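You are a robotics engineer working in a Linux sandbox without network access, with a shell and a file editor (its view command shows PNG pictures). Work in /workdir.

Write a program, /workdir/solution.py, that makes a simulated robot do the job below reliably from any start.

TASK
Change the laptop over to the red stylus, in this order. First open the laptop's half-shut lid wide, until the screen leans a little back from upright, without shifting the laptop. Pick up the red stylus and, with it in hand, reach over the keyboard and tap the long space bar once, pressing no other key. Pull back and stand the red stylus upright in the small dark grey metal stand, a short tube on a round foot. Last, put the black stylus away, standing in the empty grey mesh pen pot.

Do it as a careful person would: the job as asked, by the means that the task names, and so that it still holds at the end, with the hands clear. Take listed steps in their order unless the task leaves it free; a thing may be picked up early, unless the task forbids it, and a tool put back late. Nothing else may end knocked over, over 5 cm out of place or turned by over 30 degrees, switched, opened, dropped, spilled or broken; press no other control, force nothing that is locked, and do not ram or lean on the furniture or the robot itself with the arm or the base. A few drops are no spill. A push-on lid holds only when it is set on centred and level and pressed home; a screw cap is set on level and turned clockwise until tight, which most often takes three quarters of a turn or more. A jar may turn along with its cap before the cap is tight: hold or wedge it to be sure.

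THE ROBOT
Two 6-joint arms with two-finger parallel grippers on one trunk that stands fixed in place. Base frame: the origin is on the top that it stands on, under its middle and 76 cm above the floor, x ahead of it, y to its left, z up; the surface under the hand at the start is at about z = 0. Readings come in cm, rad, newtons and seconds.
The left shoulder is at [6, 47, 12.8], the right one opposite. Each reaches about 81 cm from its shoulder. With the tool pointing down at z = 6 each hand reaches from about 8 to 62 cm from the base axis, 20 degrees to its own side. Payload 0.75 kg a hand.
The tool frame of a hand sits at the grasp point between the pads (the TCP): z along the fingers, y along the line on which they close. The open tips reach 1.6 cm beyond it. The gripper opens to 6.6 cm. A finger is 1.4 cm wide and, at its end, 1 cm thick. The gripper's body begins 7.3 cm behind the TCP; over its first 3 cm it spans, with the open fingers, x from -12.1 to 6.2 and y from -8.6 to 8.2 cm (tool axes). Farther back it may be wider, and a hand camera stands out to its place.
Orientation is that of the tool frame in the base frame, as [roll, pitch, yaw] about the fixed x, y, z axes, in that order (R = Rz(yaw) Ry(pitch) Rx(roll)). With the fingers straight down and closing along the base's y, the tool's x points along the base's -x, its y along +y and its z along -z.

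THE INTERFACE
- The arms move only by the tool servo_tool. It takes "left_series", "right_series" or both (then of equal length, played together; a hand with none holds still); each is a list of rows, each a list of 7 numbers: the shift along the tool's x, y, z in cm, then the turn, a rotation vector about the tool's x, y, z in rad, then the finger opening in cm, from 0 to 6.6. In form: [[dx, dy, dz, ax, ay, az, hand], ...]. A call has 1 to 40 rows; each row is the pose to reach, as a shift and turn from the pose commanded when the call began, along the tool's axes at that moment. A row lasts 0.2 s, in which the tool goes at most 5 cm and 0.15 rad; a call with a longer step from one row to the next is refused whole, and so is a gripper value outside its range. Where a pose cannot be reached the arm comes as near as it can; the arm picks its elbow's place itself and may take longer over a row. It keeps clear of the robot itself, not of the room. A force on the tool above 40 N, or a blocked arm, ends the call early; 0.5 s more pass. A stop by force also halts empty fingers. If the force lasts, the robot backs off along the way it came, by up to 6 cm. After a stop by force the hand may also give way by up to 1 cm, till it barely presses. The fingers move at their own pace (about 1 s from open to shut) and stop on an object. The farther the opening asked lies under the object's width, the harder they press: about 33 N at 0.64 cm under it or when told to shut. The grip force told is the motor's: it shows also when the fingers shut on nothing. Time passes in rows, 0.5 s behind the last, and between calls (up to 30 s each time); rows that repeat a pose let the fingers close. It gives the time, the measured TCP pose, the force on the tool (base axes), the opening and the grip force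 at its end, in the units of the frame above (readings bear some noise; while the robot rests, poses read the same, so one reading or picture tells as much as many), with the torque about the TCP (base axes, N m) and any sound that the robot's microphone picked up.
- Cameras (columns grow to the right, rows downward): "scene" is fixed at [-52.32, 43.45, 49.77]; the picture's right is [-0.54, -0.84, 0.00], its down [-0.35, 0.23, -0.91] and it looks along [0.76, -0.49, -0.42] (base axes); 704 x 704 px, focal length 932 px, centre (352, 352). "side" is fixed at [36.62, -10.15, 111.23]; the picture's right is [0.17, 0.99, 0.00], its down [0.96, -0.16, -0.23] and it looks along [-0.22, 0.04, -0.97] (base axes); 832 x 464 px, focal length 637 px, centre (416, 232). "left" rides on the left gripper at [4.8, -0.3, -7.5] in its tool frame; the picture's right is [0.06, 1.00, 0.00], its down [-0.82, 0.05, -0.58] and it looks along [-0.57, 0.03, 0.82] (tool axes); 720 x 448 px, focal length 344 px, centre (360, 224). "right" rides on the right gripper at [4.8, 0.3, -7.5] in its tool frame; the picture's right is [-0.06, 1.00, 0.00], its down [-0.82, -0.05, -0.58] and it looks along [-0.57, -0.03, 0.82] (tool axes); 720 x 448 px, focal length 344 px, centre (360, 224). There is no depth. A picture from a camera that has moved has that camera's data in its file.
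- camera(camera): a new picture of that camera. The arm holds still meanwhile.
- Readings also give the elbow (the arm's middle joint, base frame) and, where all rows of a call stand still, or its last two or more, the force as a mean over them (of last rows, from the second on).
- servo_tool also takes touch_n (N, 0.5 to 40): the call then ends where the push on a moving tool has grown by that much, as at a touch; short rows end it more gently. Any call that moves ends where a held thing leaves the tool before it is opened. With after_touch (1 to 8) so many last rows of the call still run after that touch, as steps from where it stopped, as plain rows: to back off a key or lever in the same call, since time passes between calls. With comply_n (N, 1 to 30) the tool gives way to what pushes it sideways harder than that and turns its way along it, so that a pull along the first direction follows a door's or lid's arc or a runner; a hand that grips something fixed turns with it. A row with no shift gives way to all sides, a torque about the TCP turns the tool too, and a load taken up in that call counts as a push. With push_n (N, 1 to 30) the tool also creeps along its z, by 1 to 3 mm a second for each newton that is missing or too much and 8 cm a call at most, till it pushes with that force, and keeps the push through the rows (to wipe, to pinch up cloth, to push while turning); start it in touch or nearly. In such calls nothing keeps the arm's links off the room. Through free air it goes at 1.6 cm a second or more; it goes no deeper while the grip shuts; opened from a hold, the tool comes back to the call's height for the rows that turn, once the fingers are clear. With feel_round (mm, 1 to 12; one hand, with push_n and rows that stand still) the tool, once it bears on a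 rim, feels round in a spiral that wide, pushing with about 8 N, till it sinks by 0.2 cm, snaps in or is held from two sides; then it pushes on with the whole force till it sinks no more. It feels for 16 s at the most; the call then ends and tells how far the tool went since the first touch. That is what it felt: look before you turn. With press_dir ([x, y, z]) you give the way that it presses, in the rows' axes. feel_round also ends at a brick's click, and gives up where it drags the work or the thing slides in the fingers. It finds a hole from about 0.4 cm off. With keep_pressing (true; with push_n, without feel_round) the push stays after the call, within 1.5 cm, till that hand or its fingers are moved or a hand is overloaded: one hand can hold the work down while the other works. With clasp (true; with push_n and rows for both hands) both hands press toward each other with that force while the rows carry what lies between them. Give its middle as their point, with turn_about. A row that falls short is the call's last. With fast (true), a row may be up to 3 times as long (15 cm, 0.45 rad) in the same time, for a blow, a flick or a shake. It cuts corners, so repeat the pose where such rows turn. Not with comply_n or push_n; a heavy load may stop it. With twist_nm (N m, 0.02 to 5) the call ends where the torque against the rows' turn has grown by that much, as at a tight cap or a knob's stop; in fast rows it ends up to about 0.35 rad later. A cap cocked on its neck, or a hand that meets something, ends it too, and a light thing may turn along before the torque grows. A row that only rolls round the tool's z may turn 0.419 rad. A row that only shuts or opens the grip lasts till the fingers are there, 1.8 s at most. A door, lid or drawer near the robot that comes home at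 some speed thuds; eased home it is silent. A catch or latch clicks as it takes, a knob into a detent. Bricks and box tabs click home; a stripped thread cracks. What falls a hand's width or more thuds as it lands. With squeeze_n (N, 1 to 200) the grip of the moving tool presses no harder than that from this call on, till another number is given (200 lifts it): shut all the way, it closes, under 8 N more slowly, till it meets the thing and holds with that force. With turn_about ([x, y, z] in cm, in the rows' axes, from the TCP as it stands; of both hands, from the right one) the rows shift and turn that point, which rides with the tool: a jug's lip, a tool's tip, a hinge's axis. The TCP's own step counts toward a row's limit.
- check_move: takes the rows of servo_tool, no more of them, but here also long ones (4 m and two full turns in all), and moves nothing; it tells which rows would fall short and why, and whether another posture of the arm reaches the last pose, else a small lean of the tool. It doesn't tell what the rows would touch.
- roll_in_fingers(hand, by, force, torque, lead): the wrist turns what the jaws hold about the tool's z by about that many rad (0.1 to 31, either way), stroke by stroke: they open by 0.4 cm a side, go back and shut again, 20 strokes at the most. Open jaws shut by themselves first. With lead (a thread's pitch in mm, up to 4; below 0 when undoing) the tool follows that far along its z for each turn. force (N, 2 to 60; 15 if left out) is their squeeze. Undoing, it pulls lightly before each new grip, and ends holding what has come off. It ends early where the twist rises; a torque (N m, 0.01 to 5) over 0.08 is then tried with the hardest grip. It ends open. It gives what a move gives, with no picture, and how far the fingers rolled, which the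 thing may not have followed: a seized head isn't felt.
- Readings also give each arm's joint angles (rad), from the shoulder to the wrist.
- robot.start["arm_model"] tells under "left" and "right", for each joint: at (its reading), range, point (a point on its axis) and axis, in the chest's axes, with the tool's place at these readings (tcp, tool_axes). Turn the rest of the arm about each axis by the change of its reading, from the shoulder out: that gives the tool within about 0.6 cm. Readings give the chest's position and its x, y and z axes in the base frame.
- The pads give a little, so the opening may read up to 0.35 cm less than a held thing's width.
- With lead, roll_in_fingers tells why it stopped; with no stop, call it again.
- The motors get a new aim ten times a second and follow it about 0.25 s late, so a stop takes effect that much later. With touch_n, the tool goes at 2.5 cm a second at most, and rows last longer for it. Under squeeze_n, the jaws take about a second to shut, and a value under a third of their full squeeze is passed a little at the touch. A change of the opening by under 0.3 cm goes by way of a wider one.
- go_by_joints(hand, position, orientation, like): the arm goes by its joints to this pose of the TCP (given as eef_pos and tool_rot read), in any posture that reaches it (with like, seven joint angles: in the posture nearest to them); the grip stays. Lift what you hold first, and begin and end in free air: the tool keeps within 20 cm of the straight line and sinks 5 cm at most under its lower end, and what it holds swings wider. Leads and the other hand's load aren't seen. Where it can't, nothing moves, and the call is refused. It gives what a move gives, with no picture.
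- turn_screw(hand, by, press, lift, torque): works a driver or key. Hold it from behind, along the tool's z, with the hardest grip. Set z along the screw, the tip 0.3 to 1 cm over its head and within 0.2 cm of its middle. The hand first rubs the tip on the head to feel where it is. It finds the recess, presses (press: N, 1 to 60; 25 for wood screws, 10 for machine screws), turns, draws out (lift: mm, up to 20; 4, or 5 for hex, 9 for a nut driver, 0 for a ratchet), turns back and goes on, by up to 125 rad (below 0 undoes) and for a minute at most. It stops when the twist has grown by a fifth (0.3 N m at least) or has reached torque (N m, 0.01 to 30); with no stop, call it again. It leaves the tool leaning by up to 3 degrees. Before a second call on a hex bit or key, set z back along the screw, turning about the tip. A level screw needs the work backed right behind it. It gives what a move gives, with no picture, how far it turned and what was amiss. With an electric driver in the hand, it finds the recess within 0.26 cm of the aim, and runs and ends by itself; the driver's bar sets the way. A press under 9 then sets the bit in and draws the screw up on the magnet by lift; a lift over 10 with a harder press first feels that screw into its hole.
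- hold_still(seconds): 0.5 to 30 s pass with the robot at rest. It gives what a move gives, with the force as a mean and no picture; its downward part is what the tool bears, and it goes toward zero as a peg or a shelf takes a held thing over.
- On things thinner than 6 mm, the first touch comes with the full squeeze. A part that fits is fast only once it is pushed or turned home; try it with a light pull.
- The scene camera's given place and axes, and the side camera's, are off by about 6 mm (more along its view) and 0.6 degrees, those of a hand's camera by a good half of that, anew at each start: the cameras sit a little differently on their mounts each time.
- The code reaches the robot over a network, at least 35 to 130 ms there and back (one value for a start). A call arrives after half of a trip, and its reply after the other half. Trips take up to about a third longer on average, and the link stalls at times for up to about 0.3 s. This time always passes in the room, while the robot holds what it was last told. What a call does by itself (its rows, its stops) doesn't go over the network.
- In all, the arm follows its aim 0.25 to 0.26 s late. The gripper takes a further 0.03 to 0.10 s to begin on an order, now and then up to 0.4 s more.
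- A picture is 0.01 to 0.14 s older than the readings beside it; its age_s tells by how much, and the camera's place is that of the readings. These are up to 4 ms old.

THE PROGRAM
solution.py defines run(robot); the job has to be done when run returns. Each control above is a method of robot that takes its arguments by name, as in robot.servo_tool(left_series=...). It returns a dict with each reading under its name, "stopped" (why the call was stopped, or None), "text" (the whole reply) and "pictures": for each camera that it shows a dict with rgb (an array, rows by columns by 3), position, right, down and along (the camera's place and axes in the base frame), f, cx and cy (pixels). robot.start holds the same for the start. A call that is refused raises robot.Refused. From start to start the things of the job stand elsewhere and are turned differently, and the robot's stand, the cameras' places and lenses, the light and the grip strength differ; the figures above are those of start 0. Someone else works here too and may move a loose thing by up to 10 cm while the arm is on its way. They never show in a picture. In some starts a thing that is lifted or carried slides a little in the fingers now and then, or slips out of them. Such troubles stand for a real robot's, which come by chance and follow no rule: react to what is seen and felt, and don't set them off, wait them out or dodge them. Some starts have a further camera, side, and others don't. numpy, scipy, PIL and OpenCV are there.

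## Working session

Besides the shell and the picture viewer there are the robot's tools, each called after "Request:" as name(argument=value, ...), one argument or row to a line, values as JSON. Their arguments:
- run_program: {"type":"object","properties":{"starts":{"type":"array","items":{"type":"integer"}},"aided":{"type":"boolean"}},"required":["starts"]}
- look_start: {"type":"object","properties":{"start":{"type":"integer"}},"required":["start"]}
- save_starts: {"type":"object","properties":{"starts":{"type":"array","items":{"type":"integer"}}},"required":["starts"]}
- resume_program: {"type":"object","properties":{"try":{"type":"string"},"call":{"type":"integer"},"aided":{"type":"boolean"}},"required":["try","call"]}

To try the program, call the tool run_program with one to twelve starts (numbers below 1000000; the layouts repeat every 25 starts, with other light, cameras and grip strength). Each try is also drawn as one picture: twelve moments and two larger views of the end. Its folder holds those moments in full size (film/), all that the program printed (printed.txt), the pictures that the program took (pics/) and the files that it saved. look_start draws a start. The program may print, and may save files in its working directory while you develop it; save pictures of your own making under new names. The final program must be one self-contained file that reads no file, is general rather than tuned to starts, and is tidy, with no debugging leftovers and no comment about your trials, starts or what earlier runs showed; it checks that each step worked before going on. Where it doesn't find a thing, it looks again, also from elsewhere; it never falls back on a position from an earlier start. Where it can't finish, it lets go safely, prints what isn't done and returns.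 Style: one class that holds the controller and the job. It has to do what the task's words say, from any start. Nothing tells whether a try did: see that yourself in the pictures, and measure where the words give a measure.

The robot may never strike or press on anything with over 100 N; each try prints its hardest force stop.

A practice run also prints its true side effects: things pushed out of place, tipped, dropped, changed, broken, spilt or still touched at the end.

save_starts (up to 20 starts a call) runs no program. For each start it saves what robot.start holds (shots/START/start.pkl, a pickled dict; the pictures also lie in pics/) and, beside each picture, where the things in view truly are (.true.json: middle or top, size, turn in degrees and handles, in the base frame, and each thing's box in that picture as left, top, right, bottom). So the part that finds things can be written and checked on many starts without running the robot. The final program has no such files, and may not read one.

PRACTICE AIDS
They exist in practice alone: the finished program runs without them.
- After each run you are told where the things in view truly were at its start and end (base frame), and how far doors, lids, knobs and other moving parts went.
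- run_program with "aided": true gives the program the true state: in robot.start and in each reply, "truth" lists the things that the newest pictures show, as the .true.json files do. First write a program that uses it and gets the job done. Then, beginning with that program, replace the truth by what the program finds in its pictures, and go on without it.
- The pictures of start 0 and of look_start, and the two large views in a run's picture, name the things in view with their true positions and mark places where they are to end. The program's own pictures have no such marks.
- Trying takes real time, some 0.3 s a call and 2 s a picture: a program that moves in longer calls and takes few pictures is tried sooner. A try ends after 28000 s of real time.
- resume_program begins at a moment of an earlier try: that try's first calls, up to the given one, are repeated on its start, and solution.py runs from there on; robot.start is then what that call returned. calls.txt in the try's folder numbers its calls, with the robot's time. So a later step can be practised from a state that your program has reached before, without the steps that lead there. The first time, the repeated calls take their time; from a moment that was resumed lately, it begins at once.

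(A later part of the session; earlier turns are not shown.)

```bash
cd /workdir; cat src/00_head.py src/10_kin.py src/20_cal.py
```

```text
"""Change the laptop over to the red stylus.

The arms' readings are off by some degrees, so the program first calibrates both arms and their
hand cameras on the grain of the table. All things are then found in hand pictures by fitting
their shapes, and looked at again just before they are touched. Lengths are in cm, angles in rad.
"""
import itertools
from functools import partial

import cv2
import numpy as np
from scipy import ndimage
from scipy.spatial.transform import Rotation

HANDS = ("left", "right")
OTHER = {"left": "right", "right": "left"}
X, Y, Z = np.eye(3)
# How often in a row a step may fail before the job is given up.
MOST_MISHAPS = 7

# The arm: upper arm (with its offset), forearm, wrist to TCP, and the posture to wait in.
ELBOW = np.array([5.955, 0.0, 30.0])
FOREARM, HAND = 30.0, 20.0
PARKED = np.array([0.0, -0.335, 1.585, 0.0, 1.9, 0.0])
# Where each joint rests against its aim after its angle has grown and after it has shrunk; more per cm of reach.
SLACK = np.array([[-2.5, -10, 0, -4, -4, -4], [3, 5, 15, 3, 4, 3]]) / 1000
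SLACK_PER_REACH = np.array([[0, 0.33, 0, 0, 0, 0], [0, 0.85, 0, 0, 0, 0]]) / 1000
WIDE, AJAR, LOOSE = 6.6, 3.2, 2.0
HEADINGS = np.radians(np.arange(0, 360, 10))

# The things. A stylus from its tip: end of the cone, start of the clip, start of the cap, length; its radius.
CONE, CLIP, CAP, STYLUS, BARREL = 1.45, 7.95, 8.7, 12.2, 0.46
STAND_FOOT, STAND_TUBE, STAND_HOLE, STAND_HEIGHT, STAND_FLOOR = 2.4, 1.0, 0.65, 5.0, 0.8
POT_RADIUS, POT_HEIGHT, POT_FLOOR = 4.0, 9.8, 0.4
# The laptop in its own frame: origin under the middle of its base, x toward the hinge.
DECK = np.array([11.4, 16.25, 1.0])
HINGE, LID, LID_FACE = np.array([11.05, 0.0, 0.9]), 22.5, 0.15
KEYBOARD, SPACE_BAR = np.array([[-1.3, -13.85], [9.75, 13.85]]), np.array([-0.33, 2.33, 1.15])
# The contrast along its outline from which a thing counts as found.
CLEAR_ENOUGH = {"laptop": 0.15, "lid": 0.05, "held": 0.15, "stowed": 0.28,
                "red": 0.3, "black": 0.3, "stand": 0.25, "pot": 0.35}
# The colour measure that marks each stylus's barrel.
COLOUR = {"red": "red", "black": "shade"}
HOLDER = {"red": "stand", "black": "pot"}
WORDS = {"laptop": "laptop", "red": "red stylus", "black": "black stylus", "stand": "stand", "pot": "pen pot"}
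# The angle to which the lid is pushed, and from which it counts as wide open.
OPEN, OPEN_ENOUGH = np.radians([104, 100])
# Ways to take a lying stylus: the fingers' tilt (degrees), how far behind its tip, and whether it points backward.
GRASPS = ([(tilt, 6.8, False) for tilt in (30, 35, 25, 40, 20, 5, -15)] + [(tilt, 6.8, True) for tilt in (20, 0, -25)]
          + [(35, 11.4, False), (50, 11.4, False), (-30, 11.4, True)])

# The gripper in its tool frame. Balls are (x, y, z, radius); a finger's y counts from its pad.
FINGER_END = np.array([[0.82, 0.0, 1.6], [-0.19, 0.0, 1.6]])
PAD = np.array([0.5, 0.0, 1.3])
# About where the hand's camera sits, and a line of its sight that passes the fingers and a held stylus.
CAMERA, SIGHT = np.array([4.8, 0.0, -7.5]), np.array([-0.35, 0.36, 1.0])
FINGER_HULL = np.array([[0.82, 0, 1.6], [-0.19, 0, 1.6], [0.82, 0.2, 1.6], [-0.19, 0.2, 1.6], [2.5, 0.35, -5],
                        [-3.8, 1.1, -5], [2.45, 3.3, -5], [1.8, 1.8, -2.5], [2.0, 0.4, -6.3], [0, 4.5, -6.3]])
FINGER_BALLS = np.array([[0.3, 0.2, 1.1, 0.55], [0.25, 0.3, 0.2, 0.85], [0.6, 0.5, -1.2, 0.9], [-0.4, 0.5, -1.2, 0.9],
                         [1.0, 0.8, -3.0, 1.1], [-0.9, 0.8, -3.0, 1.1], [1.8, 1.2, -5.2, 1.4], [-1.7, 1.2, -5.2, 1.4]])
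BODY_BALLS = np.array([[x, y, -9.0, 2.1] for x in (-1.5, 1.3) for y in np.linspace(-6.8, 6.8, 7)]
                      + [[x, y, z, 2.2] for x, z in ((-9.9, -10.6), (-10.3, -12.0), (-7.6, -11.8)) for y in (-1.2, 1.2)]
                      + [[-4.5, 0, -12.0, 2.0], [3.5, 0, -8.4, 0.9], [5.1, 0, -8.3, 1.3],
                         [-0.5, 0, -13.0, 3.6], [0, 0, -16.5, 4.0], [0, 0, -20.0, 4.0]])

# The robot's fixed parts as upright or leaning rods: (one end, other end, radius).
POLE = [((0, 0, 0), (0, 0, 3.0), 5.8), ((0, 0, 3.0), (-1.0, 0, 8.0), 4.5), ((-1.0, 0, 8.0), (-22.0, 0, 55.0), 2.4)]
ARM_FOOT = [(11.0, 1.5), (7.0, 8.5), (5.0, 17.0)]

# The part of the table that is searched (x and y ranges), and how tall other things on it may be.
AREA = np.array([[-8.0, 68.0], [-60.0, 56.0]])
CLUTTER_HEIGHT = 16

# Survey poses of the left hand, mirrored for the right: TCP, heading and tilt (degrees).
SURVEY = [((24, 27, 31), 0, -14), ((18, 28, 24), 40, -15), ((30, 20, 28), -40, 20), ((24, 8, 26), -70, 5),
          ((24, 24, 33), -90, -15), ((38, 24, 28), -130, -15), ((24, 20, 30), -165, -10),
          ((22, 15, 23), -165, -55), ((27, 2, 23), 100, -55)]


def turn(axis, angle):
    """Rotation matrices about a unit axis; the angle may be an array."""
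    k = np.cross(np.eye(3), axis)
    angle = np.asarray(angle, float)[..., None, None]
    return np.eye(3) + np.sin(angle) * k + (1 - np.cos(angle)) * (k @ k)


def frame(rot=np.eye(3), pos=(0, 0, 0)):
    """4 x 4 poses from rotations and positions."""
    rot, pos = np.asarray(rot, float), np.asarray(pos, float)
    pose = np.zeros(np.broadcast_shapes(rot.shape[:-2], pos.shape[:-1]) + (4, 4))
    pose[..., :3, :3], pose[..., :3, 3], pose[..., 3, 3] = rot, pos, 1
    return pose


def carry(pose, points):
    """Points (n, 3) taken out of the frame of each pose."""
    return points @ np.swapaxes(pose[..., :3, :3], -1, -2) + pose[..., None, :3, 3]


def shifted(pose, shift):
    return frame(pose[..., :3, :3], pose[..., :3, 3] + shift)


def tool_pose(pos, heading, tilt):
    """Fingers down, then swung by tilt toward the heading, to which the tool's -x side points."""
    return frame(turn(Z, heading) @ turn(Y, np.pi - tilt), pos)


def lying(place, height=0.0):
    """Poses on the table from x, y and, if there is one, a heading."""
    place = np.asarray(place, float)
    heading = place[..., 2] if place.shape[-1] > 2 else 0.0
    return frame(turn(Z, heading), place[..., :1] * X + place[..., 1:2] * Y + height * Z)


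def lid_pose(laptop, angle):
    """Frame of the lid: origin on the hinge, x up along the screen, z out of the lid's back."""
    return lying(laptop) @ frame(turn(Y, angle) @ turn(Z, np.pi), HINGE)


def stylus_pose(tip, heading, dip):
    """Frame of a stylus: origin at its tip, x the way it points, which is dip below the heading."""
    return frame(turn(Z, heading) @ turn(Y, dip), tip)


def lying_stylus(place):
    return lying(place, BARREL) @ frame(pos=STYLUS / 2 * X)


def grasp(tilt, behind, backward):
    """Pose in the tool of a lying stylus that is taken with the fingertips on the table."""
    rot = turn(Z, np.pi * backward) @ turn(Y, np.pi - np.radians(tilt))
    lowest = (FINGER_END @ rot.T).min(0)
    return np.linalg.inv(frame(rot, [-behind - lowest[0], 0, -BARREL - lowest[2]]))


def choices(*values):
    """All combinations of the values, one array for each."""
    return np.array(list(itertools.product(*values)), float).T


def unit(v):
    return v / np.maximum(np.linalg.norm(v, axis=-1, keepdims=True), 1e-9)


def rod_distance(points, a, b):
    a, b = np.asarray(a, float), np.asarray(b, float)
    along = np.clip((points - a) @ (b - a) / ((b - a) @ (b - a)), 0, 1)
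    return np.linalg.norm(points - a - along[..., None] * (b - a), axis=-1)


def box_distance(points, pose, low, high):
    local = (points - pose[:3, 3]) @ pose[:3, :3]
    out = np.maximum(low - local, local - high)
    return np.linalg.norm(np.maximum(out, 0), axis=-1) + np.minimum(out.max(-1), 0)


def can_distance(points, middle, radius, height):
    out = np.stack([np.linalg.norm(points[..., :2] - middle[:2], axis=-1) - radius, points[..., 2] - height], -1)
    return np.linalg.norm(np.maximum(out, 0), axis=-1) + np.minimum(out.max(-1), 0)


class StylusJob:
    """The controller of both arms and the job. A step that can't be done raises RuntimeError."""

    def __init__(self, robot):
        self.robot = robot
        self.random = np.random.default_rng(0)
        model = robot.start["arm_model"]
        chest = np.array(robot.start["chest position"])
        self.shoulder = {h: chest + model[h]["point"][1] for h in HANDS}
        self.sense = {h: np.sign(model[h]["axis"][0][2]) for h in HANDS}
        self.limits = {h: np.delete(model[h]["range"], 2, 0).T for h in HANDS}
        # Per arm: 6 joint offsets, tilt (2) and shift (3) of its foot, turn (3) and shift (3) of its camera.
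        self.errors = {h: np.zeros(17) for h in HANDS}
        self.more_slack = {h: np.zeros((2, 6)) for h in HANDS}
        self.mount, self.views, self.matches = {}, [], []
        self.opening = {h: WIDE for h in HANDS}
        self.held = {h: None for h in HANDS}
        self.width, self.joints, self.heard = {}, {}, ""
        self.note(robot.start)
        self.aim = dict(self.joints)
        self.place, self.stowed, self.clutter = {}, set(), None
        self.lid = self.carried = self.missing = self.way_out = None
        self.tapped, self.mishaps = False, 0

    # ------------------------------------------------------------------ kinematics

    def foot(self, hand, errors):
        return frame(turn(X, errors[6]) @ turn(Y, errors[7]), self.shoulder[hand] + errors[8:11])

    def chain(self, hand, q, errors=None):
        """Elbow, wrist and tool pose at joint readings q: truly, or as read if errors are zero."""
        errors = self.errors[hand] if errors is None else errors
        q, sense, foot = np.moveaxis(q + errors[:6], -1, 0), self.sense[hand], self.foot(hand, errors)
        rot = foot[:3, :3] @ turn(Z, sense * q[0]) @ turn(Y, q[1])
        elbow = foot[:3, 3] + rot @ ELBOW
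        rot = rot @ turn(Y, q[2]) @ turn(Z, sense * q[3])
        wrist = elbow + FOREARM * rot[..., 2]
        rot = rot @ turn(Y, q[4]) @ turn(Z, sense * q[5])
        return elbow, wrist, frame(rot, wrist + HAND * rot[..., 2])

    def tool(self, hand):
        return self.chain(hand, self.joints[hand])[2]

    def read_pose(self, hand, q):
        return self.chain(hand, q, np.zeros(17))[2]

    def solve_arm(self, hand, poses, errors=None):
        """Joint readings for tool poses, with the elbow up and the wrist bent down; NaN where out of reach."""
        errors = self.errors[hand] if errors is None else errors
        local = np.linalg.inv(self.foot(hand, errors)) @ poses
        wrist = local[..., :3, 3] - HAND * local[..., :3, 2]
        upper, lean = np.linalg.norm(ELBOW), np.arctan2(ELBOW[0], ELBOW[2])
        cosine = ((wrist ** 2).sum(-1) - upper ** 2 - FOREARM ** 2) / (2 * upper * FOREARM)
        bend = np.arccos(np.where(abs(cosine) < 1, cosine, np.nan))
        waist = np.arctan2(wrist[..., 1], wrist[..., 0])
        lift = (np.arctan2(np.hypot(wrist[..., 0], wrist[..., 1]), wrist[..., 2])
                - np.arctan2(FOREARM * np.sin(bend), upper + FOREARM * np.cos(bend)))
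        rest = turn(Y, -lift - bend) @ turn(Z, -waist) @ local[..., :3, :3]
        sense = self.sense[hand]
        return np.stack([sense * waist, lift - lean, bend + lean, sense * np.arctan2(rest[..., 1, 2], rest[..., 0, 2]),
                         np.arccos(np.clip(rest[..., 2, 2], -1, 1)),
                         sense * np.arctan2(rest[..., 2, 1], -rest[..., 2, 0])], -1) - errors[:6]

    def refined(self, hand, q, pose):
        """Joint readings made less noisy by the tool pose that was read with them."""
        better = self.solve_arm(hand, pose, np.zeros(17))
        return better if abs(better - q).max() < 0.05 else q

    def joint_room(self, hand, q):
        """How far the joints stay from their ends, and elbow and wrist from being stretched out."""
        low, high = self.limits[hand]
        rooms = [np.minimum(q - low, high - q).min(-1), (q[..., 2] - 0.45) / 2, q[..., 4] - 0.15]
        return np.nan_to_num(np.min(rooms, 0), nan=-1.0)

    # ------------------------------------------------------------------ clearance

    def balls(self, hand, q, opening, held):
        """Balls that cover the arm at postures q: centres (..., n, 3), radii and the name of each one's part."""
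        elbow, wrist, tool = self.chain(hand, q)
        fingers = np.vstack([(FINGER_BALLS + [0, opening / 2, 0, 0]) * [1, side, 1, 1] for side in (1, -1)])
        parts = {"body": BODY_BALLS, "finger": fingers}
        if held is not None:
            parts["load"] = np.c_[carry(held, np.outer(np.linspace(0.4, STYLUS - 0.4, 12), -X)), np.full(12, 0.5)]
        local = np.vstack(list(parts.values()))
        steps = np.linspace(0, 1, 7)[:, None]
        fore = elbow[..., None, :] + steps[:-1] * (wrist - elbow)[..., None, :]
        upper = self.shoulder[hand] + steps[2:-1] * (elbow - self.shoulder[hand])[..., None, :]
        names = [name for name, part in parts.items() for _ in part] + ["fore"] * 6 + ["upper"] * 4
        radii = np.r_[local[:, 3], 5.5, 4.0, 3.2, 3.2, 4.0, 4.0, 3.5, 3.5, 3.5, 4.5]
        return np.concatenate([carry(tool, local[:, :3]), fore, upper], -2), radii, np.array(names)

    def clearance(self, hand, q, opening, held, touching=(), alone=False):
        """Least gap between the arm and all else at postures q. Fingers and load may meet what is in touching."""
        centres, radii, part = self.balls(hand, q, opening, held)
        gaps = {"table": centres[..., 2], **self.thing_distances(centres)}
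        working = np.isin(part, ("finger", "load"))
        gap = np.min([np.where(working & (name in touching), np.inf, g) for name, g in gaps.items()], 0)
        gap = np.where(part == "upper", gap, np.minimum(gap, self.fixed_distance(centres)))
        gap = (gap - radii).min(-1)
        head = (part == "body") & (np.arange(len(part)) < len(BODY_BALLS) - 3) | working
        pairs = [(head, centres[..., -10:, :], radii[-10:] - 0.5)]
        if not alone:
            others, sizes, _ = self.balls(OTHER[hand], self.joints[OTHER[hand]], WIDE, None)
            pairs.append((np.ones(len(part), bool), others, sizes + 1.0))
        for mine, others, sizes in pairs:
            apart = np.linalg.norm(centres[..., mine, None, :] - others[..., None, :, :], axis=-1)
            gap = np.minimum(gap, (apart - radii[mine, None] - sizes).min((-1, -2)))
        return gap

    def rate(self, hand, paths, opening, held=None, touching=(), margin=0.4):
        """For paths of tool poses (n, k, 4, 4): how safely the arm can follow each, from 0 to 1; -inf where it can't.

        Fingers and load may meet what is in touching. The last pose leads back out into free air.
        """
        q = self.solve_arm(hand, paths)
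        steady = abs(np.diff(q, axis=-2)).max((-1, -2)) < 0.7
        rating = np.where(steady, np.minimum((self.joint_room(hand, q).min(-1) - 0.05) / 0.2, 1), -1.0)
        able = rating > 0
        if able.any():
            gap = self.clearance(hand, q[able, :-1], opening, held, touching, alone=True).min(-1)
            rating[able] = np.minimum(rating[able], (gap - margin) / 1.6)
        return np.where(rating > 0, np.sqrt(abs(rating)), -np.inf)
< truncated lines 285-379 >
...nd} arm found no way to make room")

    def rows(self, hand, aims):
        """Joint aims as the argument of servo_tool or check_move."""
        steps = np.linalg.inv(self.read_pose(hand, self.aim[hand])) @ self.read_pose(hand, aims)
        turns = Rotation.from_matrix(steps[:, :3, :3]).as_rotvec()
        return {hand + "_series": np.c_[steps[:, :3, 3], turns, np.full(len(aims), self.opening[hand])].tolist()}

    def verdict(self, hand, postures):
        """What the controller says of going through postures from where the hand is."""
        return self.robot.check_move(**self.rows(hand, postures))["text"]

    def approach(self, plans):
        """Of plans (worth, hand, path, ...), goes to the start of the best that the controller allows and gives it.

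        After mishaps chance has a say, so that the next attempt differs.
        """
        worth = np.array([plan[0] for plan in plans]) + self.random.normal(0, 0.1 * self.mishaps, len(plans))
        for index in np.argsort(-worth)[:min(np.isfinite(worth).sum(), 20)]:
            hand, path = plans[index][1:3]
            self.park(OTHER[hand])
            postures = self.solve_arm(hand, path)
            if any("no clear posture" in self.verdict(hand, q[None]) for q in postures[::len(path) // 6 + 1]):
                continue
            if self.travel(hand, postures[0]) and "fall short" not in self.verdict(hand, postures):
                return plans[index]
        return None

    def play(self, hand, aims):
        """Plays joint aims as rows of servo_tool, with more between those that lie too far apart."""
        aims = np.vstack([self.aim[hand], aims])
        poses = self.read_pose(hand, aims)
        steps = np.linalg.inv(poses[:-1]) @ poses[1:]
        turns = Rotation.from_matrix(steps[:, :3, :3]).magnitude()
        sizes = np.maximum(np.linalg.norm(steps[:, :3, 3], axis=1) / 4, turns / 0.12)
        aims = np.vstack([np.linspace(a, b, int(size) + 2)[1:] for a, b, size in zip(aims, aims[1:], sizes)])
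        return all(self.moved(hand, self.robot.servo_tool(**self.rows(hand, block)), block[-1])
                   for block in np.array_split(aims, len(aims) // 40 + 1))

    def glide(self, hand, *poses, step=1.5, free=True):
        """Moves the tool along straight lines through poses, step cm a row, leading each joint by its slack.

        Tells whether it ran to its end. A free move meets nothing, so the slack is learnt from it.
        """
        last, between = self.tool(hand), []
        for pose, length in zip(poses, np.broadcast_to(step, len(poses))):
            swing = Rotation.from_matrix(pose[:3, :3] @ last[:3, :3].T).as_rotvec()
            shift = pose[:3, 3] - last[:3, 3]
            count = int(max(np.linalg.norm(shift) / length, np.linalg.norm(swing) / 0.08)) + 1
            shares = np.arange(1, count + 1)[:, None] / count
            rots = Rotation.from_rotvec(shares * swing).as_matrix() @ last[:3, :3]
            between.extend(frame(rots, last[:3, 3] + shares * shift))
            last = pose
        path = np.vstack([self.joints[hand], self.solve_arm(hand, np.array(between))])
        if not abs(np.diff(path, axis=0)).max() < 0.6:
            raise RuntimeError(f"the {hand} arm can't reach there")
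        lag, way, mark, aims = path[0] - self.aim[hand], np.zeros(6), path[0], []
        for previous, q in zip(path, path[1:]):
            before, moving = way, abs(q - mark) > 0.0015
            way, mark = np.where(moving, np.sign(q - mark), way), np.where(moving, q, mark)
            rising, falling = self.slack(hand, q)
            new = np.where(way > 0, rising, np.where(way < 0, falling, lag))
            if (abs(new - lag) * (way != before)).max() > 0.01:
                aims.append(previous - new)
            lag = new
            aims.append(q - lag)
        done = self.play(hand, np.array(aims))
        if free and done:
            self.learn_slack(hand, way)
        return done

    def miss(self, hand, pose, point=(0, 0, 0)):
        """From where a point of the tool is to where it would be with the tool at pose."""
        return (pose - self.tool(hand))[:3] @ np.r_[point, 1]

    def settle(self, hand, pose, point, within, free=True):
        """Brings the tool to a pose until a point of it is that near to its place (x, y, z); tells if it nearly is."""
        for _ in range(5 if free else 2):
            if not self.glide(hand, pose, step=0.8, free=free):
                return False
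            if (abs(self.miss(hand, pose, point)) < within).all():
                break
        return (abs(self.miss(hand, pose, point)) < np.add(within, 0.2)).all()

    def grip(self, hand, opening):
        """Sets the fingers, with each joint's aim in the middle of its slack, so that the arm presses on nothing."""
        if opening != self.opening[hand]:
            self.opening[hand], q = opening, self.joints[hand]
            self.play(hand, np.tile(q - self.slack(hand, q).mean(0), (3, 1)))

    # ------------------------------------------------------------------ pictures and calibration

    def look(self, hand):
        """A new picture of a hand's camera, with the posture in which it was taken."""
        self.moved(hand, self.robot.hold_still(seconds=0.5), self.aim[hand])
        picture = self.robot.camera(camera=hand)["pictures"][hand]
        rgb, focal = np.asarray(picture["rgb"], np.uint8), picture["f"]
        view = {"hand": hand, "q": self.joints[hand], "width": self.width[hand], "held": self.held[hand],
                "rgb": rgb, **self.measures(rgb),
                "lens": np.array([[focal, 0, picture["cx"] - 0.5], [0, focal, picture["cy"] - 0.5], [0, 0, 1]]),
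                "read": frame(np.array([picture["right"], picture["down"], picture["along"]]).T, picture["position"])}
        if hand in self.mount:
            self.prepare(view)
        return view

    def true_mount(self, hand, errors=None):
        errors = self.errors[hand] if errors is None else errors
        mount = self.mount[hand]
        return frame(Rotation.from_rotvec(errors[11:14]).as_matrix() @ mount[:3, :3], mount[:3, 3] + errors[14:])

    def prepare(self, view, margin=4):
        """Gives a view its true camera pose and the mask of what the fingers and their load leave free."""
        hand = view["hand"]
        view["q"] = self.refined(hand, view["q"], view["read"] @ np.linalg.inv(self.mount[hand]))
        view["tool"] = self.chain(hand, view["q"])[2]
        view["pose"] = view["tool"] @ self.true_mount(hand)
        hulls = [(FINGER_HULL + [0, view["width"] / 2, 0]) * [1, side, 1] for side in (1, -1)]
        if view["held"] is not None:
            ring = BARREL * turn(X, np.arange(8) * np.pi / 4) @ Y
            hulls.append(carry(view["held"], np.vstack([0.4 * ring, ring - CONE * X, 1.5 * ring - STYLUS * X])))
        free = np.full(view["rgb"].shape[:2], 255, np.uint8)
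        for hull in hulls:
            corners = self.project(view, carry(view["tool"], hull)).round().astype(np.int32)
            cv2.fillConvexPoly(free, cv2.convexHull(corners), 0)
        view["free"] = cv2.erode(free, np.ones((2 * margin + 1,) * 2, np.uint8))

    @staticmethod
    def measures(rgb):
        """Images of what sets things off from the wood: being grey, dark even in glare, either, in shade or red."""
        red, green, blue = np.moveaxis(np.log(cv2.GaussianBlur(rgb.astype(np.float32), (0, 0), 0.8) + 4), -1, 0)
        grey, dark = (blue - green + 1.0) / 0.6, blue - 1.7 * green + 4.0
        images = {"grey": grey, "dark": dark, "either": np.maximum(grey, dark), "shade": (5.2 - green) / 2,
                  "red": (red - green - 0.2) / 0.9,
                  "wood": (blue - red < -0.85) & (blue - green < -0.45) & (green - red < -0.25) & (red > 3.8)}
        return {name: (255.0 * np.clip(image, 0, 1)).round().astype(np.uint8) for name, image in images.items()}

    @staticmethod
    def project(view, points):
        """Pixels of points; those behind the camera land far outside the picture."""
        local = (points - view["pose"][:3, 3]) @ view["pose"][:3, :3] @ view["lens"].T
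        return np.where(local[..., 2:] > 0.5, local[..., :2] / np.maximum(local[..., 2:], 0.5), -1e4)

    @staticmethod
    def sample(image, pixels):
        """An image's values at pixels, from 0 to 1 if it is made of bytes; 0 outside it."""
        flat = pixels.reshape(-1, 2).astype(np.float32)
        rows = np.pad(flat, ((0, -len(flat) % 1024), (0, 0))).reshape(-1, 1024, 2)
        values = cv2.remap(image, rows, None, cv2.INTER_LINEAR).ravel()[:len(flat)].reshape(pixels.shape[:-1])
        return values / np.float32(255) if image.dtype == np.uint8 else values

    @staticmethod
    def table_grid(cell, height=0.0, area=AREA):
        x, y = np.meshgrid(*(np.arange(low, high, cell) for low, high in area), indexing="ij")
        return np.stack([x, y, np.full_like(x, height)], -1)

    def grain(self, view, cell=0.1):
        """Features of the table's grain, found in the picture as it would be from straight above."""
        grid, camera = self.table_grid(cell), view["pose"][:3, 3]
        pixels = self.project(view, grid)
        wood = cv2.morphologyEx(view["wood"] & view["free"], cv2.MORPH_CLOSE, np.ones((3, 3)))
        usable = (self.sample(wood, pixels) > 0.99) & (np.linalg.norm(grid - camera, axis=-1) < 2.1 * camera[2])
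        weight = cv2.erode(usable.astype(np.float32), np.ones((5, 5)))
        grey = self.sample(np.log(view["rgb"][..., :2].sum(-1, dtype=np.float32) + 10), pixels)
        detail = (grey - cv2.blur(grey * weight, (41, 41)) / (cv2.blur(weight, (41, 41)) + 1e-3)) * weight
        image = np.clip(128 + 500 * detail, 0, 255).astype(np.uint8)
        sift = cv2.SIFT_create(2500, contrastThreshold=0.015, edgeThreshold=20)
        points = {p.pt: p for p in sift.detect(image, cv2.erode(weight, np.ones((9, 9))).astype(np.uint8))}
        if len(points) < 30:
            return None
        for point in points.values():
            point.angle = 0
        points, marks = sift.compute(image, list(points.values()))
        spots = np.array([p.pt[::-1] for p in points]) * cell + AREA[:, 0]
        rays = unit((np.c_[spots, np.zeros(len(spots))] - camera) @ view["pose"][:3, :3])
        return spots.astype(np.float32), rays, unit(marks)

    def add_grain(self, view):
        """Matches the grain in a view with that in the views before it."""
        view["grain"] = self.grain(view)
        if view["grain"] is None:
            return
        spots, rays, marks = view["grain"]
        for index, other in enumerate(self.views):
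            spots2, rays2, marks2 = other["grain"]
            alike = (marks @ marks2.T) * (abs(spots[:, None] - spots2) < 9).all(-1)
            rows, best = np.arange(len(spots)), alike.argmax(1)
            first = alike[rows, best]
            alike[rows, best] = 0
            rows = rows[(first > 0.8) & (1 - first < 0.6 * (1 - alike.max(1)))]
            if len(rows) < 20:
                continue
            _, fitting = cv2.findHomography(spots[rows], spots2[best[rows]], cv2.RANSAC, 0.2)
            if fitting is not None and fitting.sum() >= 20:
                rows = self.random.permutation(rows[fitting.ravel() > 0])[:60]
                self.matches.append((np.full(len(rows), len(self.views)), rays[rows],
                                     np.full(len(rows), index), rays2[best[rows]]))
        self.views.append(view)

    def calibrate(self):
        """Finds the errors of both arms with which all matched grain meets on the table; tells what is left, in rad."""
        first, rays1, second, rays2 = (np.concatenate(column) for column in zip(*self.matches))
        q = np.array([view["q"] for view in self.views])
        owner = np.array([view["hand"] for view in self.views])

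        def gaps(values):
            poses = np.zeros((len(q), 4, 4))
            for hand, errors in zip(HANDS, values.reshape(2, -1)):
                poses[owner == hand] = self.chain(hand, q[owner == hand], errors)[2] @ self.true_mount(hand, errors)
            spots, blur = [], 0
            for index, rays in ((first, rays1), (second, rays2)):
                rays = np.einsum("nij,nj->ni", poses[index, :3, :3], rays)
                reach = -poses[index, 2, 3] / rays[:, 2]
                spots.append(poses[index, :2, 3] + reach[:, None] * rays[:, :2])
                blur = blur + (reach / rays[:, 2]) ** 2
            return ((spots[0] - spots[1]) / np.sqrt(blur)[:, None]).ravel()

        prior = np.tile(np.repeat([0.05, 0.004, 0.1, 0.004, 0.4], [6, 2, 3, 3, 3]), 2) ** -2.0
        values = np.concatenate([self.errors[h] for h in HANDS])
        for scale in np.maximum(0.1 * 0.5 ** np.arange(12), 0.002):
            left = gaps(values)
            slope = np.array([gaps(values + 1e-5 * e) - left for e in np.eye(len(values))]) / 1e-5
            size = np.linalg.norm(left.reshape(-1, 2), axis=1)
            weighted = slope * np.repeat(1 / (1 + (size / scale) ** 2), 2) / 0.004 ** 2
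            values = values - np.linalg.solve(weighted @ slope.T + np.diag(prior), weighted @ left + prior * values)
        self.errors = dict(zip(HANDS, values.reshape(2, -1)))
        return np.median(size)

    def sweep(self, hand):
        """Pictures of the table from the survey poses of one hand, which are varied after mishaps."""
        self.park(OTHER[hand])
        if self.held[hand] is None:
            self.grip(hand, WIDE)
        views, mirror = [], np.sign(self.shoulder[hand][1])
        for pos, heading, tilt in SURVEY:
            pos = np.array(pos) * [1, mirror, 1] + self.random.uniform(-4, 4, 3) * [1, 1, 0] * (self.mishaps > 0)
            q = self.solve_arm(hand, tool_pose(pos, np.radians(heading) * mirror, np.radians(tilt)))
            able = self.joint_room(hand, q) > 0.02 and self.clearance(hand, q, WIDE, self.held[hand]) > 2
            if able and self.travel(hand, q):
                views.append(self.look(hand))
        return views

    def survey(self):
        """Looks over the table with both hands and calibrates them; gives the new views."""
        fresh = []
        for hand in HANDS:
            views = self.sweep(hand)
            if len(views) < 4:
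                raise RuntimeError(f"the {hand} arm can't look over the table")
            if hand not in self.mount:
                mounts = np.array([np.linalg.inv(self.read_pose(hand, view["q"])) @ view["read"] for view in views])
                rot = Rotation.from_matrix(mounts[:, :3, :3]).mean().as_matrix()
                self.mount[hand] = frame(rot, mounts[:, :3, 3].mean(0))
            for view in views:
                self.prepare(view, margin=25)
                self.add_grain(view)
            fresh += views
        if len(self.matches) < 25 or self.calibrate() > 0.003:
            raise RuntimeError("the arms could not be calibrated on the table")
        for view in fresh:
            self.prepare(view)
        return fresh
```

```bash
cd /workdir; sed -n 98,196p src/10_kin.py; cat src/30_things.py | head -200
```

```text
            rating[able] = np.minimum(rating[able], (gap - margin) / 1.6)
        return np.where(rating > 0, np.sqrt(abs(rating)), -np.inf)

    # ------------------------------------------------------------------ motion

    def note(self, reply):
        """Keeps the readings of a reply."""
        self.heard += str(reply.get("heard", ""))
        for hand in HANDS:
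            self.width[hand] = reply[hand + "_width"]
            pose = frame(Rotation.from_euler("xyz", reply[hand + "_tool_rot"]).as_matrix(), reply[hand + "_eef_pos"])
            self.joints[hand] = self.refined(hand, np.delete(reply[hand + "_joint angles"], 2), pose)

    def moved(self, hand, reply, aim):
        """Takes in the reply to a move and tells whether it ran to its end. Raises if a stylus was lost on the way."""
        self.note(reply)
        if reply["stopped"] and self.carried:
            self.note(self.robot.hold_still(seconds=0.5))
        done = not reply["stopped"] and "out of reach" not in reply["text"]
        self.aim[hand] = aim if done else self.joints[hand] - self.slack(hand, self.joints[hand]).mean(0)
        for holder in HANDS:
            if self.held[holder] is not None and self.opening[holder] == 0 and self.width[holder] < 0.4:
                self.missing = self.carried
                self.unload(holder)
                raise RuntimeError(f"the {WORDS[self.missing]} slipped out of the fingers")
        return done

    def unload(self, hand):
        """The held stylus counts as lying on the table under the hand from now on."""
        middle = self.tool(hand) @ self.held[hand] @ frame(pos=-STYLUS / 2 * X)
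        self.place[self.carried] = np.r_[middle[:2, 3], np.arctan2(-middle[0, 1], middle[1, 1])]
        self.held[hand] = self.carried = None

    def slack(self, hand, q):
        reach = np.linalg.norm((self.chain(hand, q)[1] - self.shoulder[hand])[:2])
        return SLACK + reach * SLACK_PER_REACH + self.more_slack[hand]

    def learn_slack(self, hand, way):
        """Learns from where the joints have come to rest, each after moving the given way."""
        q = self.joints[hand]
        surprise = np.clip(q - self.aim[hand] - self.slack(hand, q), -0.008, 0.008)
        self.more_slack[hand] += 0.25 * surprise * [way > 0, way < 0]

    def routes(self, hand, goal):
        """Lists of postures between which the arm can go by its joints, clear of everything."""
        start, opening, held = self.joints[hand], self.opening[hand], self.held[hand]
        ends = self.clearance(hand, np.array([start, goal]), opening, held)

        def clear(a, b):
            q = np.linspace(a, b, int(abs(b - a)[:3].max() / 0.03 + abs(b - a)[3:].max() / 0.1) + 2)
            needed = np.full(len(q), 2.5)
            for end, gap in zip((start, goal), ends):
                needed = np.minimum(needed, gap - 0.3 + 3 * np.maximum(abs(q - end).max(-1) - 0.1, 0))
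            return (self.clearance(hand, q, opening, held) > needed).all()

        def raised(q):
            lifted = [self.solve_arm(hand, shifted(self.chain(hand, q)[2], up * Z)) for up in (7, 14)]
            return [q] + [p for p in lifted if self.joint_room(hand, p) > 0.03 and abs(p - q).max() < 1]

        direct = [[start, a, b, goal] for a in raised(start) for b in raised(goal)]
        ways = list(direct)
        for spread in np.linspace(0.15, 0.8, 200):
            _, a, b, _ = direct[self.random.integers(len(direct))]
            via = a + self.random.uniform(0.2, 0.8) * (b - a) + self.random.normal(0, spread * np.repeat([0.7, 1], 3))
            via[1] -= spread / 2
            if self.joint_room(hand, via) > 0.05:
                ways.append([start, a, via, b, goal])
        for way in ways:
            legs = [(a, b) for a, b in zip(way, way[1:]) if a is not b]
            if all(clear(a, b) for a, b in legs):
                yield [q for a, b in legs for q in np.linspace(a, b, int(abs(b - a).max() / 1.3) + 2)[1:]]

    def travel(self, hand, goal):
        """Goes through free air to a posture; tells whether there was a way."""
        for refusals in range(4):
            route = next(itertools.islice(self.routes(hand, goal), refusals, None), None)
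            if route is None:
                break
            try:
                for q in route:
                    change = q - self.joints[hand]
                    aim = q - np.where(change > 0, *self.slack(hand, q))
                    pose = self.read_pose(hand, aim)
                    reply = self.robot.go_by_joints(
                        hand=hand, position=pose[:3, 3].tolist(), like=np.insert(aim, 2, 0).tolist(),
                        orientation=Rotation.from_matrix(pose[:3, :3]).as_euler("xyz").tolist())
                    if not self.moved(hand, reply, aim):
                        raise RuntimeError(f"the {hand} arm was stopped on its way")
                    self.learn_slack(hand, change * (abs(change) > 0.03))
                return True
            except self.robot.Refused:
                continue
        return False

    def park(self, hand):
        if abs(self.joints[hand] - PARKED).max() > 0.1 and not self.travel(hand, PARKED):
            raise RuntimeError(f"the {hand} arm found no way to make room")

    def rows(self, hand, aims):

    # ------------------------------------------------------------------ finding things

    @staticmethod
    def barrel_outline(poses, start=CONE, stop=CLIP, ends=True):
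        """The outline of a stretch of a stylus in the frames poses(places): points and outward normals."""
        def outline(places, camera):
            pose = poses(places)[:, None]
            tip, axis = pose[..., :3, 3], pose[..., :3, 0]
            side = unit(np.cross(axis, tip - camera))
            spine = tip - np.linspace(start + 0.2, stop - 0.2, 8)[:, None] * axis
            angles = np.linspace(-0.8, 0.8, 4)[:, None]
            arc = tip + BARREL * (np.cos(angles) * np.cross(axis, side) + np.sin(angles) * side)
            parts = [(spine + BARREL * side, side), (spine - BARREL * side, -side)]
            parts += [(arc - start * axis, axis), (arc - CAP * axis, -axis)] * ends
            return (np.concatenate([points for points, _ in parts], 1),
                    np.concatenate([normal + 0 * points for points, normal in parts], 1))
        return outline

    @staticmethod
    def can_outline(radius, foot, top):
        """The outline of an upright can: its foot on the near side, its top on the far side."""
        def outline(places, camera):
            normals = turn(Z, np.linspace(0, 2 * np.pi, 32, endpoint=False)) @ X
            points = lying(places)[:, None, :3, 3] + radius * normals
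            far = ((points - camera) * normals).sum(-1, keepdims=True) > 0
            return points + np.where(far, top, foot) * Z, np.broadcast_to(normals, points.shape)
        return outline

    @staticmethod
    def marked_outline(poses, parts):
        """The outline made of parts (points, their outward normal) in the frames poses(places)."""
        marks = np.vstack([points for points, _ in parts])
        normals = np.vstack([np.tile(normal, (len(points), 1)) for points, normal in parts])

        def outline(places, _):
            pose = poses(places)
            return carry(pose, marks), normals @ np.swapaxes(pose[:, :3, :3], 1, 2)
        return outline

    def edge_outline(self, poses, edges):
        """The same for straight edges (one end, other end, outward normal)."""
        return self.marked_outline(poses, [(np.linspace(a, b, 8), normal) for a, b, normal in edges])

    def shape(self, name):
        """The outlines of a thing, each with the colour measure that is higher inside it."""
        if name == "laptop":
            (x, y, _), ((front, _), (back, wide)) = DECK, KEYBOARD
            deck = [edge for k in (1, -1) for edge in (((-x, 4 * k, 0.4), (-x, (y - 2) * k, 0.4), -X),
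                                                       ((2 - x, y * k, 0.6), (1, y * k, 0.7), k * Y))]
            keys = [edge for k in (1, -1) for edge in (((front, k, 1.05), (front, (wide - 1) * k, 1.05), -X),
                                                       ((0, wide * k, 1.1), (back - 2, wide * k, 1.3), k * Y))]
            return [(self.edge_outline(lying, deck), "grey"), (self.edge_outline(lying, keys), "shade")]
        if name == "stand":
            foot, mouth = self.can_outline(STAND_FOOT, 0, 0.35), STAND_HEIGHT - 0.1
            return [(foot, "grey"), (foot, "dark"), (self.can_outline(STAND_HOLE, mouth, mouth), "shade")]
        if name == "pot":
            return [(self.can_outline(POT_RADIUS, 0, POT_HEIGHT), "grey")]
        barrel = self.barrel_outline(lying_stylus)
        return [(barrel, "dark"), (barrel, COLOUR[name]), (self.barrel_outline(lying_stylus, ends=False), "grey")]

    def contrast(self, views, shape, places, reach):
        """For each place, the steps of the colour measures across the outlines and the share in view, over all views.

        A measure between bars counts whichever way it steps.
        """
        total = count = np.zeros(len(places))
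        for view, (outline, measure) in itertools.product(views, shape):
            camera = view["pose"][:3, 3]
            points, normals = outline(places, camera)
            distance = np.linalg.norm(points - camera, axis=-1)
            pixels = self.project(view, points)
            step = unit(self.project(view, points + 0.05 * normals) - pixels)
            step *= np.maximum(reach * view["lens"][0, 0] / distance, 1.3)[..., None]
            pixels = np.array([pixels - step, pixels + step])
            seen = (self.sample(view["free"], pixels) > 0.99).all(0) * np.minimum(25 / distance, 1) ** 2
            inside, outside = self.sample(view[measure.strip("|")], pixels)
            rise = inside - outside if measure in view else abs(inside - outside)
            total, count = total + (seen * rise).mean(-1), count + seen.mean(-1)
        return total / len(shape), count / len(shape)

    def climb(self, score, guess, spread, rounds=9):
        """The parameters near a guess with the highest score; score is also told how fine the search has got."""
        guess, spread = np.array(guess, float), np.array(spread, float)
        for fine in np.linspace(0, 1, rounds):
            tries = guess + spread * self.random.normal(size=(120, len(guess)))
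            tries[0] = guess
            best = tries[np.argsort(-score(tries, fine))[:12]]
            guess, spread = best.mean(0), 0.25 * spread + best.std(0)
        return guess

    def fit(self, views, shape, guess, spread, share=0.25):
        """Fits a shape to the views that show most of it; gives its place and its mean contrast, from 0 to 1.

        What the views leave open stays as guessed. The contrast counts for less if they don't show that share of it.
        """
        shown = [self.contrast([view], shape, np.array([guess]), 0.2)[1][0] for view in views]
        views = [views[i] for i in np.argsort(shown)[::-1][:7] if shown[i] > 0]

        def score(tries, fine):
            return self.contrast(views, shape, tries, 0.4 * 0.25 ** fine)[0] - 0.03 * ((tries - guess) ** 2).sum(1)

        place = self.climb(score, guess, spread)
        total, count = self.contrast(views, shape, place[None], 0.2)
        return place, total[0] / max(count[0], share)

    def footprints(self, views, measure, cell, area=AREA, height=0.4):
        """Map of the table with the least value of a measure that any view shows; NaN where none shows it."""
        grid = self.table_grid(cell, height, area)
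        least = np.full(grid.shape[:2], np.nan, np.float32)
        for view in views:
            pixels, camera = self.project(view, grid), view["pose"][:3, 3]
            seen = (self.sample(view["free"], pixels) > 0.99) & (np.linalg.norm(grid - camera, axis=-1) < 3 * camera[2])
            least = np.fmin(least, np.where(seen, self.sample(view[measure], pixels), np.nan))
        return grid, least

    def spots(self, views, measure, area, half, corner, band, headings):
        """Places whose footprint is most like a rounded rectangle with bare table around it, best first."""
        cell = band / 3
        grid, least = self.footprints(views, measure, cell, area)
        fixed = self.fixed_distance(grid)
        image = np.nan_to_num(least - 0.5) * (fixed > 0)
        span = int((np.hypot(*half) + band) / cell) + 2
        offsets = np.stack(np.mgrid[-span:span + 1, -span:span + 1], -1) * cell
        scores = []
        for heading in headings:
            out = abs(offsets @ turn(Z, heading)[:2, :2]) - half + corner
            gap = np.linalg.norm(np.maximum(out, 0), axis=-1) + np.minimum(out.max(-1), 0) - corner
            inner, outer = (gap < 0) & (gap > -3 * band), (gap > cell / 2) & (gap < cell / 2 + band)
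            pattern = inner / inner.sum() - outer / outer.sum()
            scores.append(cv2.filter2D(image, -1, pattern, borderType=cv2.BORDER_CONSTANT))
        best = np.max(scores, 0) * (fixed > min(half))
        peaks = np.argwhere((best == ndimage.maximum_filter(best, span)) & (best > 0.25))
        peaks = sorted(map(tuple, peaks), key=lambda peak: -best[peak])[:4]
        return [np.r_[grid[peak][:2], headings[np.argmax([s[peak] for s in scores])]] for peak in peaks]

    def value(self, views, measure, points):
        """The median of a measure that the views show at points; NaN if they don't show them."""
        seen = []
        for view in views:
            pixels = self.project(view, points)
            seen.extend(self.sample(view[measure], pixels)[self.sample(view["free"], pixels) > 0.99])
        return np.median(seen) if len(seen) > len(points) / 2 else np.nan

    def stylus_spots(self, name, views, area):
        """Places of thin, long things with a dark barrel of the right colour, with the lighter end behind."""
        for spot in self.spots(views, "either", area, (STYLUS / 2, BARREL), 0, 0.6, np.radians(np.arange(0, 180, 4))):
            rear, middle, front = (carry(lying(spot, BARREL), np.outer(np.linspace(a, b, 7), X))
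                                   for a, b in ((-4.2, -3.0), (-1.5, 1.5), (3.0, 4.2)))
            step = self.value(views, "shade", front) - self.value(views, "shade", rear)
            if (abs(step) > 0.1 and self.value(views, "dark", middle) > 0.6
                    and (self.value(views, "red", middle) > 0.5) == (name == "red")):
                yield spot + [0, 0, np.pi * (step < 0)]

    def cap_behind(self, views, place):
        """The place of a stylus, turned end for end about its barrel if the views show the cap at the other end."""
        places = np.array([place, place + (STYLUS - CONE - CAP) * lying(place)[:3, 0] + np.pi * Z])
        cap = self.barrel_outline(lying_stylus, STYLUS - 1.7, STYLUS, ends=False)
        total, count = self.contrast(views, [(cap, "grey")], places, 0.3)
        return places[np.argmax(total / np.maximum(count, 0.5) + [0.25, 0])]

    def find(self, name, views, near=None):
        """Looks for a thing in the views, all over the table or near a place; tells whether it is found."""
        area = AREA if near is None else np.add.outer(near[:2], (-19, 19))
        if name == "laptop":
            spots = self.spots(views, "grey", area, DECK[:2], 1, 1.5, np.radians(np.arange(-45, 46, 3)))[:1]
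        elif name in ("stand", "pot"):
            measure, radius = ("either", STAND_FOOT) if name == "stand" else ("grey", POT_RADIUS)
            spots = [spot[:2] for spot in self.spots(views, measure, area, (radius, radius), radius, 0.9, [0.0])]
        else:
            spots = self.stylus_spots(name, views, area)
        shape, spread = self.shape(name), [0.3, 0.3, 0.03][:2 if name in ("stand", "pot") else 3]
        found = [self.fit(views, shape, spot, spread) for spot in spots]
        if near is not None:
            found = [(place, quality - 0.01 * np.linalg.norm((place - near)[:2])) for place, quality in found]
            found.append(self.fit(views, shape, near, spread, share=0.1))
        place, quality = max(found, key=lambda pair: pair[1], default=(None, 0))
        if quality > CLEAR_ENOUGH[name]:
            self.place[name] = self.cap_behind(views, place) if name in HOLDER else place
        return quality > CLEAR_ENOUGH[name]

    def measure_lid(self, views, measure):
        """Takes the lid's angle from the edges that the views show; tells whether they are clear enough."""
        top, side = LID - 0.1, DECK[1] - 0.1
        edges = [((6, side * k, 0), (top - 1.5, side * k, 0), k * Y) for k in (1, -1)]
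        edges.append(((top, 2 - side, 0), (top, side - 2, 0), X))
        shape = [(self.edge_outline(lambda angles: lid_pose(self.place["laptop"], angles[:, 0]), edges), measure)]
        angles = np.radians(np.arange(10, 140, 0.5))[:, None]
        total, count = self.contrast(views, shape, angles, 0.3)
        angle, quality = self.fit(views, shape, angles[np.argmax(total / (count + 0.25))], [0.01])
        if quality > CLEAR_ENOUGH["lid"]:
            self.lid = angle[0]
        return quality > CLEAR_ENOUGH["lid"]

    def measure_held(self, view):
        """Takes how the stylus lies between the fingers from its barrel's ends and width; tells if that is clear."""
        if view["held"][0, 0] > 0:
            return False
        pivot = carry(np.linalg.inv(view["held"]), PAD[None])[0, 0] * X
```

```bash
cd /workdir; sed -n 200,343p src/30_things.py
```

```text
        def slid(changes):
            along, _, _, pitch, yaw = changes.T
            rot = turn(Y, pitch) @ turn(Z, yaw)
            tip = pivot + changes[:, :3] * [0, 1, 1] + (along - pivot[0])[:, None] * rot[..., 0]
            return view["held"] @ frame(rot, tip)

        arc = BARREL * turn(X, np.linspace(-0.9, 0.9, 8)) @ Z
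        ends = [(arc - CONE * X, X), (arc - CAP * X, -X)]
        sides = [(np.linspace(-a * X, -b * X, 4) + k * BARREL * Y, k * Y)
                 for a, b in ((CONE + 0.2, CONE + 1.5), (CAP - 0.9, CAP - 0.1)) for k in (1, -1)]
        shape = [(self.marked_outline(lambda changes: view["tool"] @ slid(changes), parts), measure)
                 for parts in (ends, sides) for measure in ("dark", COLOUR[self.carried])]
        whole = [dict(view, free=np.full_like(view["free"], 255))]

        def score(changes, fine, shape=shape):
            strain = ((changes / [4, 0.3, 0.5, 0.8, 0.1]) ** 2).sum(1)
            return self.contrast(whole, shape, changes, 0.15 * 0.4 ** fine)[0] - 0.05 * strain

        grid = choices(np.arange(-3, 3, 0.1), [0], [0], np.arange(-0.6, 0.6, 0.025), [0]).T
        guesses = [np.zeros(5)] + [grid[np.argmax(score(grid, 0, part))] for part in (shape[:2], shape)]
        changes = np.array([self.climb(score, guess, [0.08, 0.04, 0.08, 0.02, 0.01], rounds=12) for guess in guesses])
        change = changes[[np.argmax(score(changes, 1))]]
        quality = self.contrast(whole, shape, change, 0.1)[0][0]
        if quality > CLEAR_ENOUGH["held"]:
            view["held"] = self.held[view["hand"]] = slid(change)[0]
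            self.prepare(view)
        return quality > CLEAR_ENOUGH["held"]

    def stands_in(self, name, views):
        """Tells whether the views show a stylus standing in its holder; it then counts as stowed."""
        holder = HOLDER[name]
        if holder == "stand":
            floor, start, offsets, dips = STAND_FLOOR, STAND_HEIGHT - STAND_FLOOR + 0.3, [-0.2, 0.2], [83, 86, 89]
        else:
            floor, start, offsets, dips = POT_FLOOR, CONE, np.arange(-3, 3.1), np.arange(52, 89, 3)

        def poses(places):
            return stylus_pose(np.c_[self.place[holder] + places[:, :2], np.full(len(places), floor)], *places.T[2:])

        places = choices(offsets, offsets, HEADINGS, np.radians(dips)).T
        spines = carry(poses(places), np.outer([0, -9], X))
        places = places[(can_distance(spines, self.place[holder], POT_RADIUS, STYLUS) < 0).all(1)]
        shape = [(self.barrel_outline(poses, start), COLOUR[name])]
        total, count = self.contrast(views, shape, places, 0.25)
        guess = places[np.argmax(total / np.maximum(count, 0.5))]
        if self.fit(views, shape, guess, [0.2, 0.2, 0.05, 0.02], share=0.5)[1] > CLEAR_ENOUGH["stowed"]:
            self.stowed.add(name)
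        return name in self.stowed

    def fixed_distance(self, points):
        """Distance from the robot's own fixed parts."""
        gaps = [rod_distance(points, a, b) - radius for a, b, radius in POLE]
        gaps += [can_distance(points, self.shoulder[hand], *size) for hand in HANDS for size in ARM_FOOT]
        return np.min(gaps, 0)

    def map_clutter(self, views):
        """Distances to all else that stands on the table: the space over its footprints through which no wood shows."""
        grid, least = self.footprints(views, "grey", 0.5)
        self.clutter = None
        known = np.min([self.fixed_distance(grid), *self.thing_distances(grid).values()], 0) < 1.2
        known |= can_distance(grid, self.place["pot"], POT_RADIUS, 1) < 0
        covered = ndimage.binary_opening((np.nan_to_num(least, nan=1) > 0.6) & ~known, np.ones((3, 3)))
        cells = covered[::2, ::2] | covered[1::2, 1::2]
        columns = grid[::2, ::2][cells][:, None] * [1, 1, 0] + 0.25 + np.outer(np.arange(CLUTTER_HEIGHT), Z)
        # What stands freely is not much taller than it is wide.
        width = 2 * ndimage.maximum_filter(ndimage.distance_transform_edt(cells), 9)[cells]
        solid = np.arange(CLUTTER_HEIGHT) < 1.2 * width[:, None]
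        for view in views:
            pixels = self.project(view, columns)
            bare = cv2.erode((view["either"] < 75) * view["free"], np.ones((3, 3)))
            solid &= self.sample(bare, pixels) < 0.99
        space = np.zeros(cells.shape + (CLUTTER_HEIGHT + 12,), bool)
        space[cells, :CLUTTER_HEIGHT] = np.cumprod(solid, 1)
        self.clutter = ndimage.distance_transform_edt(~space) - 0.7

    def thing_distances(self, points):
        """Distances of points from each thing whose place is known."""
        if self.lid is None:
            return {"unknown": points[..., 2] - np.where(points[..., 0] > 22, 15, 10)}
        gaps = {}
        for name, place in self.place.items():
            if name == "laptop":
                gaps[name] = box_distance(points, lying(place), -DECK, DECK + [0, 0.8, 0.2])
                gaps["lid"] = box_distance(points, lid_pose(place, self.lid), [0, -DECK[1], 0], [LID, DECK[1], 0.6])
            elif name == "stand":
                gaps[name] = np.minimum(can_distance(points, place, STAND_FOOT, 1.0),
                                        can_distance(points, place, STAND_TUBE, STAND_HEIGHT))
            elif name == "pot":
                wall = abs(np.linalg.norm(points[..., :2] - place, axis=-1) - POT_RADIUS + 0.1)
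                gaps[name] = np.hypot(wall, np.maximum(points[..., 2] - POT_HEIGHT, 0)) - 0.15
            else:
                gaps[name] = rod_distance(points, *carry(lying_stylus(place), np.outer([0, -STYLUS], X))) - BARREL
        if self.missing:
            gaps["missing"] = can_distance(points, self.place[self.missing], 14, STYLUS + 1)
        for name in self.stowed:
            gaps[name] = can_distance(points, self.place[HOLDER[name]], 1.3 if name == "red" else 5.0, STYLUS + 1)
        if self.clutter is not None:
            cells = np.moveaxis(points - np.r_[AREA[:, 0], 0] - 0.25, -1, 0)
            gaps["clutter"] = ndimage.map_coordinates(self.clutter, cells, order=1, mode="nearest")
        return gaps

    def look_at(self, target, distance, liking, hands=HANDS):
        """A list with a view of a point from that far, if one can be had; liking rates directions of sight."""
        plans = []
        for hand in hands:
            loaded = self.held[hand] is not None
            sight = unit(SIGHT * [1, loaded, 1])
            tools = tool_pose(np.zeros(3), *choices(HEADINGS[::2], np.radians([-60, -40, -20, 0, 20])))
            tools = shifted(tools, target - carry(tools, (CAMERA + distance * sight)[None])[:, 0])
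            rating = self.rate(hand, np.stack([tools, tools], 1), WIDE, self.held[hand], margin=2.5)
            effort = np.nan_to_num(abs(self.solve_arm(hand, tools) - self.joints[hand]).max(-1)) + 2 * loaded
            worth = liking(tools[:, :3, :3] @ sight) + 0.3 * rating - 0.1 * effort
            plans += zip(worth, itertools.repeat(hand), tools[:, None])
        plan = self.approach(plans)
        if plan is None:
            return []
        if self.held[plan[1]] is None:
            self.grip(plan[1], WIDE)
        return [self.look(plan[1])]

    def look_anew(self, target, distance, views):
        """Like look_at, from well above and from a side that the views haven't seen."""
        def liking(sights):
            alike = [sights @ unit(target - view["pose"][:3, 3]) for view in views]
            return -2 * sights[:, 2] - 3 * np.max(alike or [0], 0)
        return self.look_at(target, distance, liking)

    def search(self, name):
        """Finds a thing that isn't where it was: from several sides of that place, then all over the table.

        A stylus may also turn up in its holder.
        """
        near, views, self.missing = self.place[name], [], name
        for distance in (32, 36, 42):
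            views += self.look_anew(np.r_[near[:2], 0], distance + 8 * (name == "laptop"), views)
            if len(views) > 1 and ((name in HOLDER and self.stands_in(name, views)) or self.find(name, views, near)):
                break
        else:
            views += self.sweep("left") + self.sweep("right")
            if not self.find(name, views):
                raise RuntimeError(f"the {WORDS[name]} can't be found")
        self.missing = None
        self.map_clutter(self.views + views)
```

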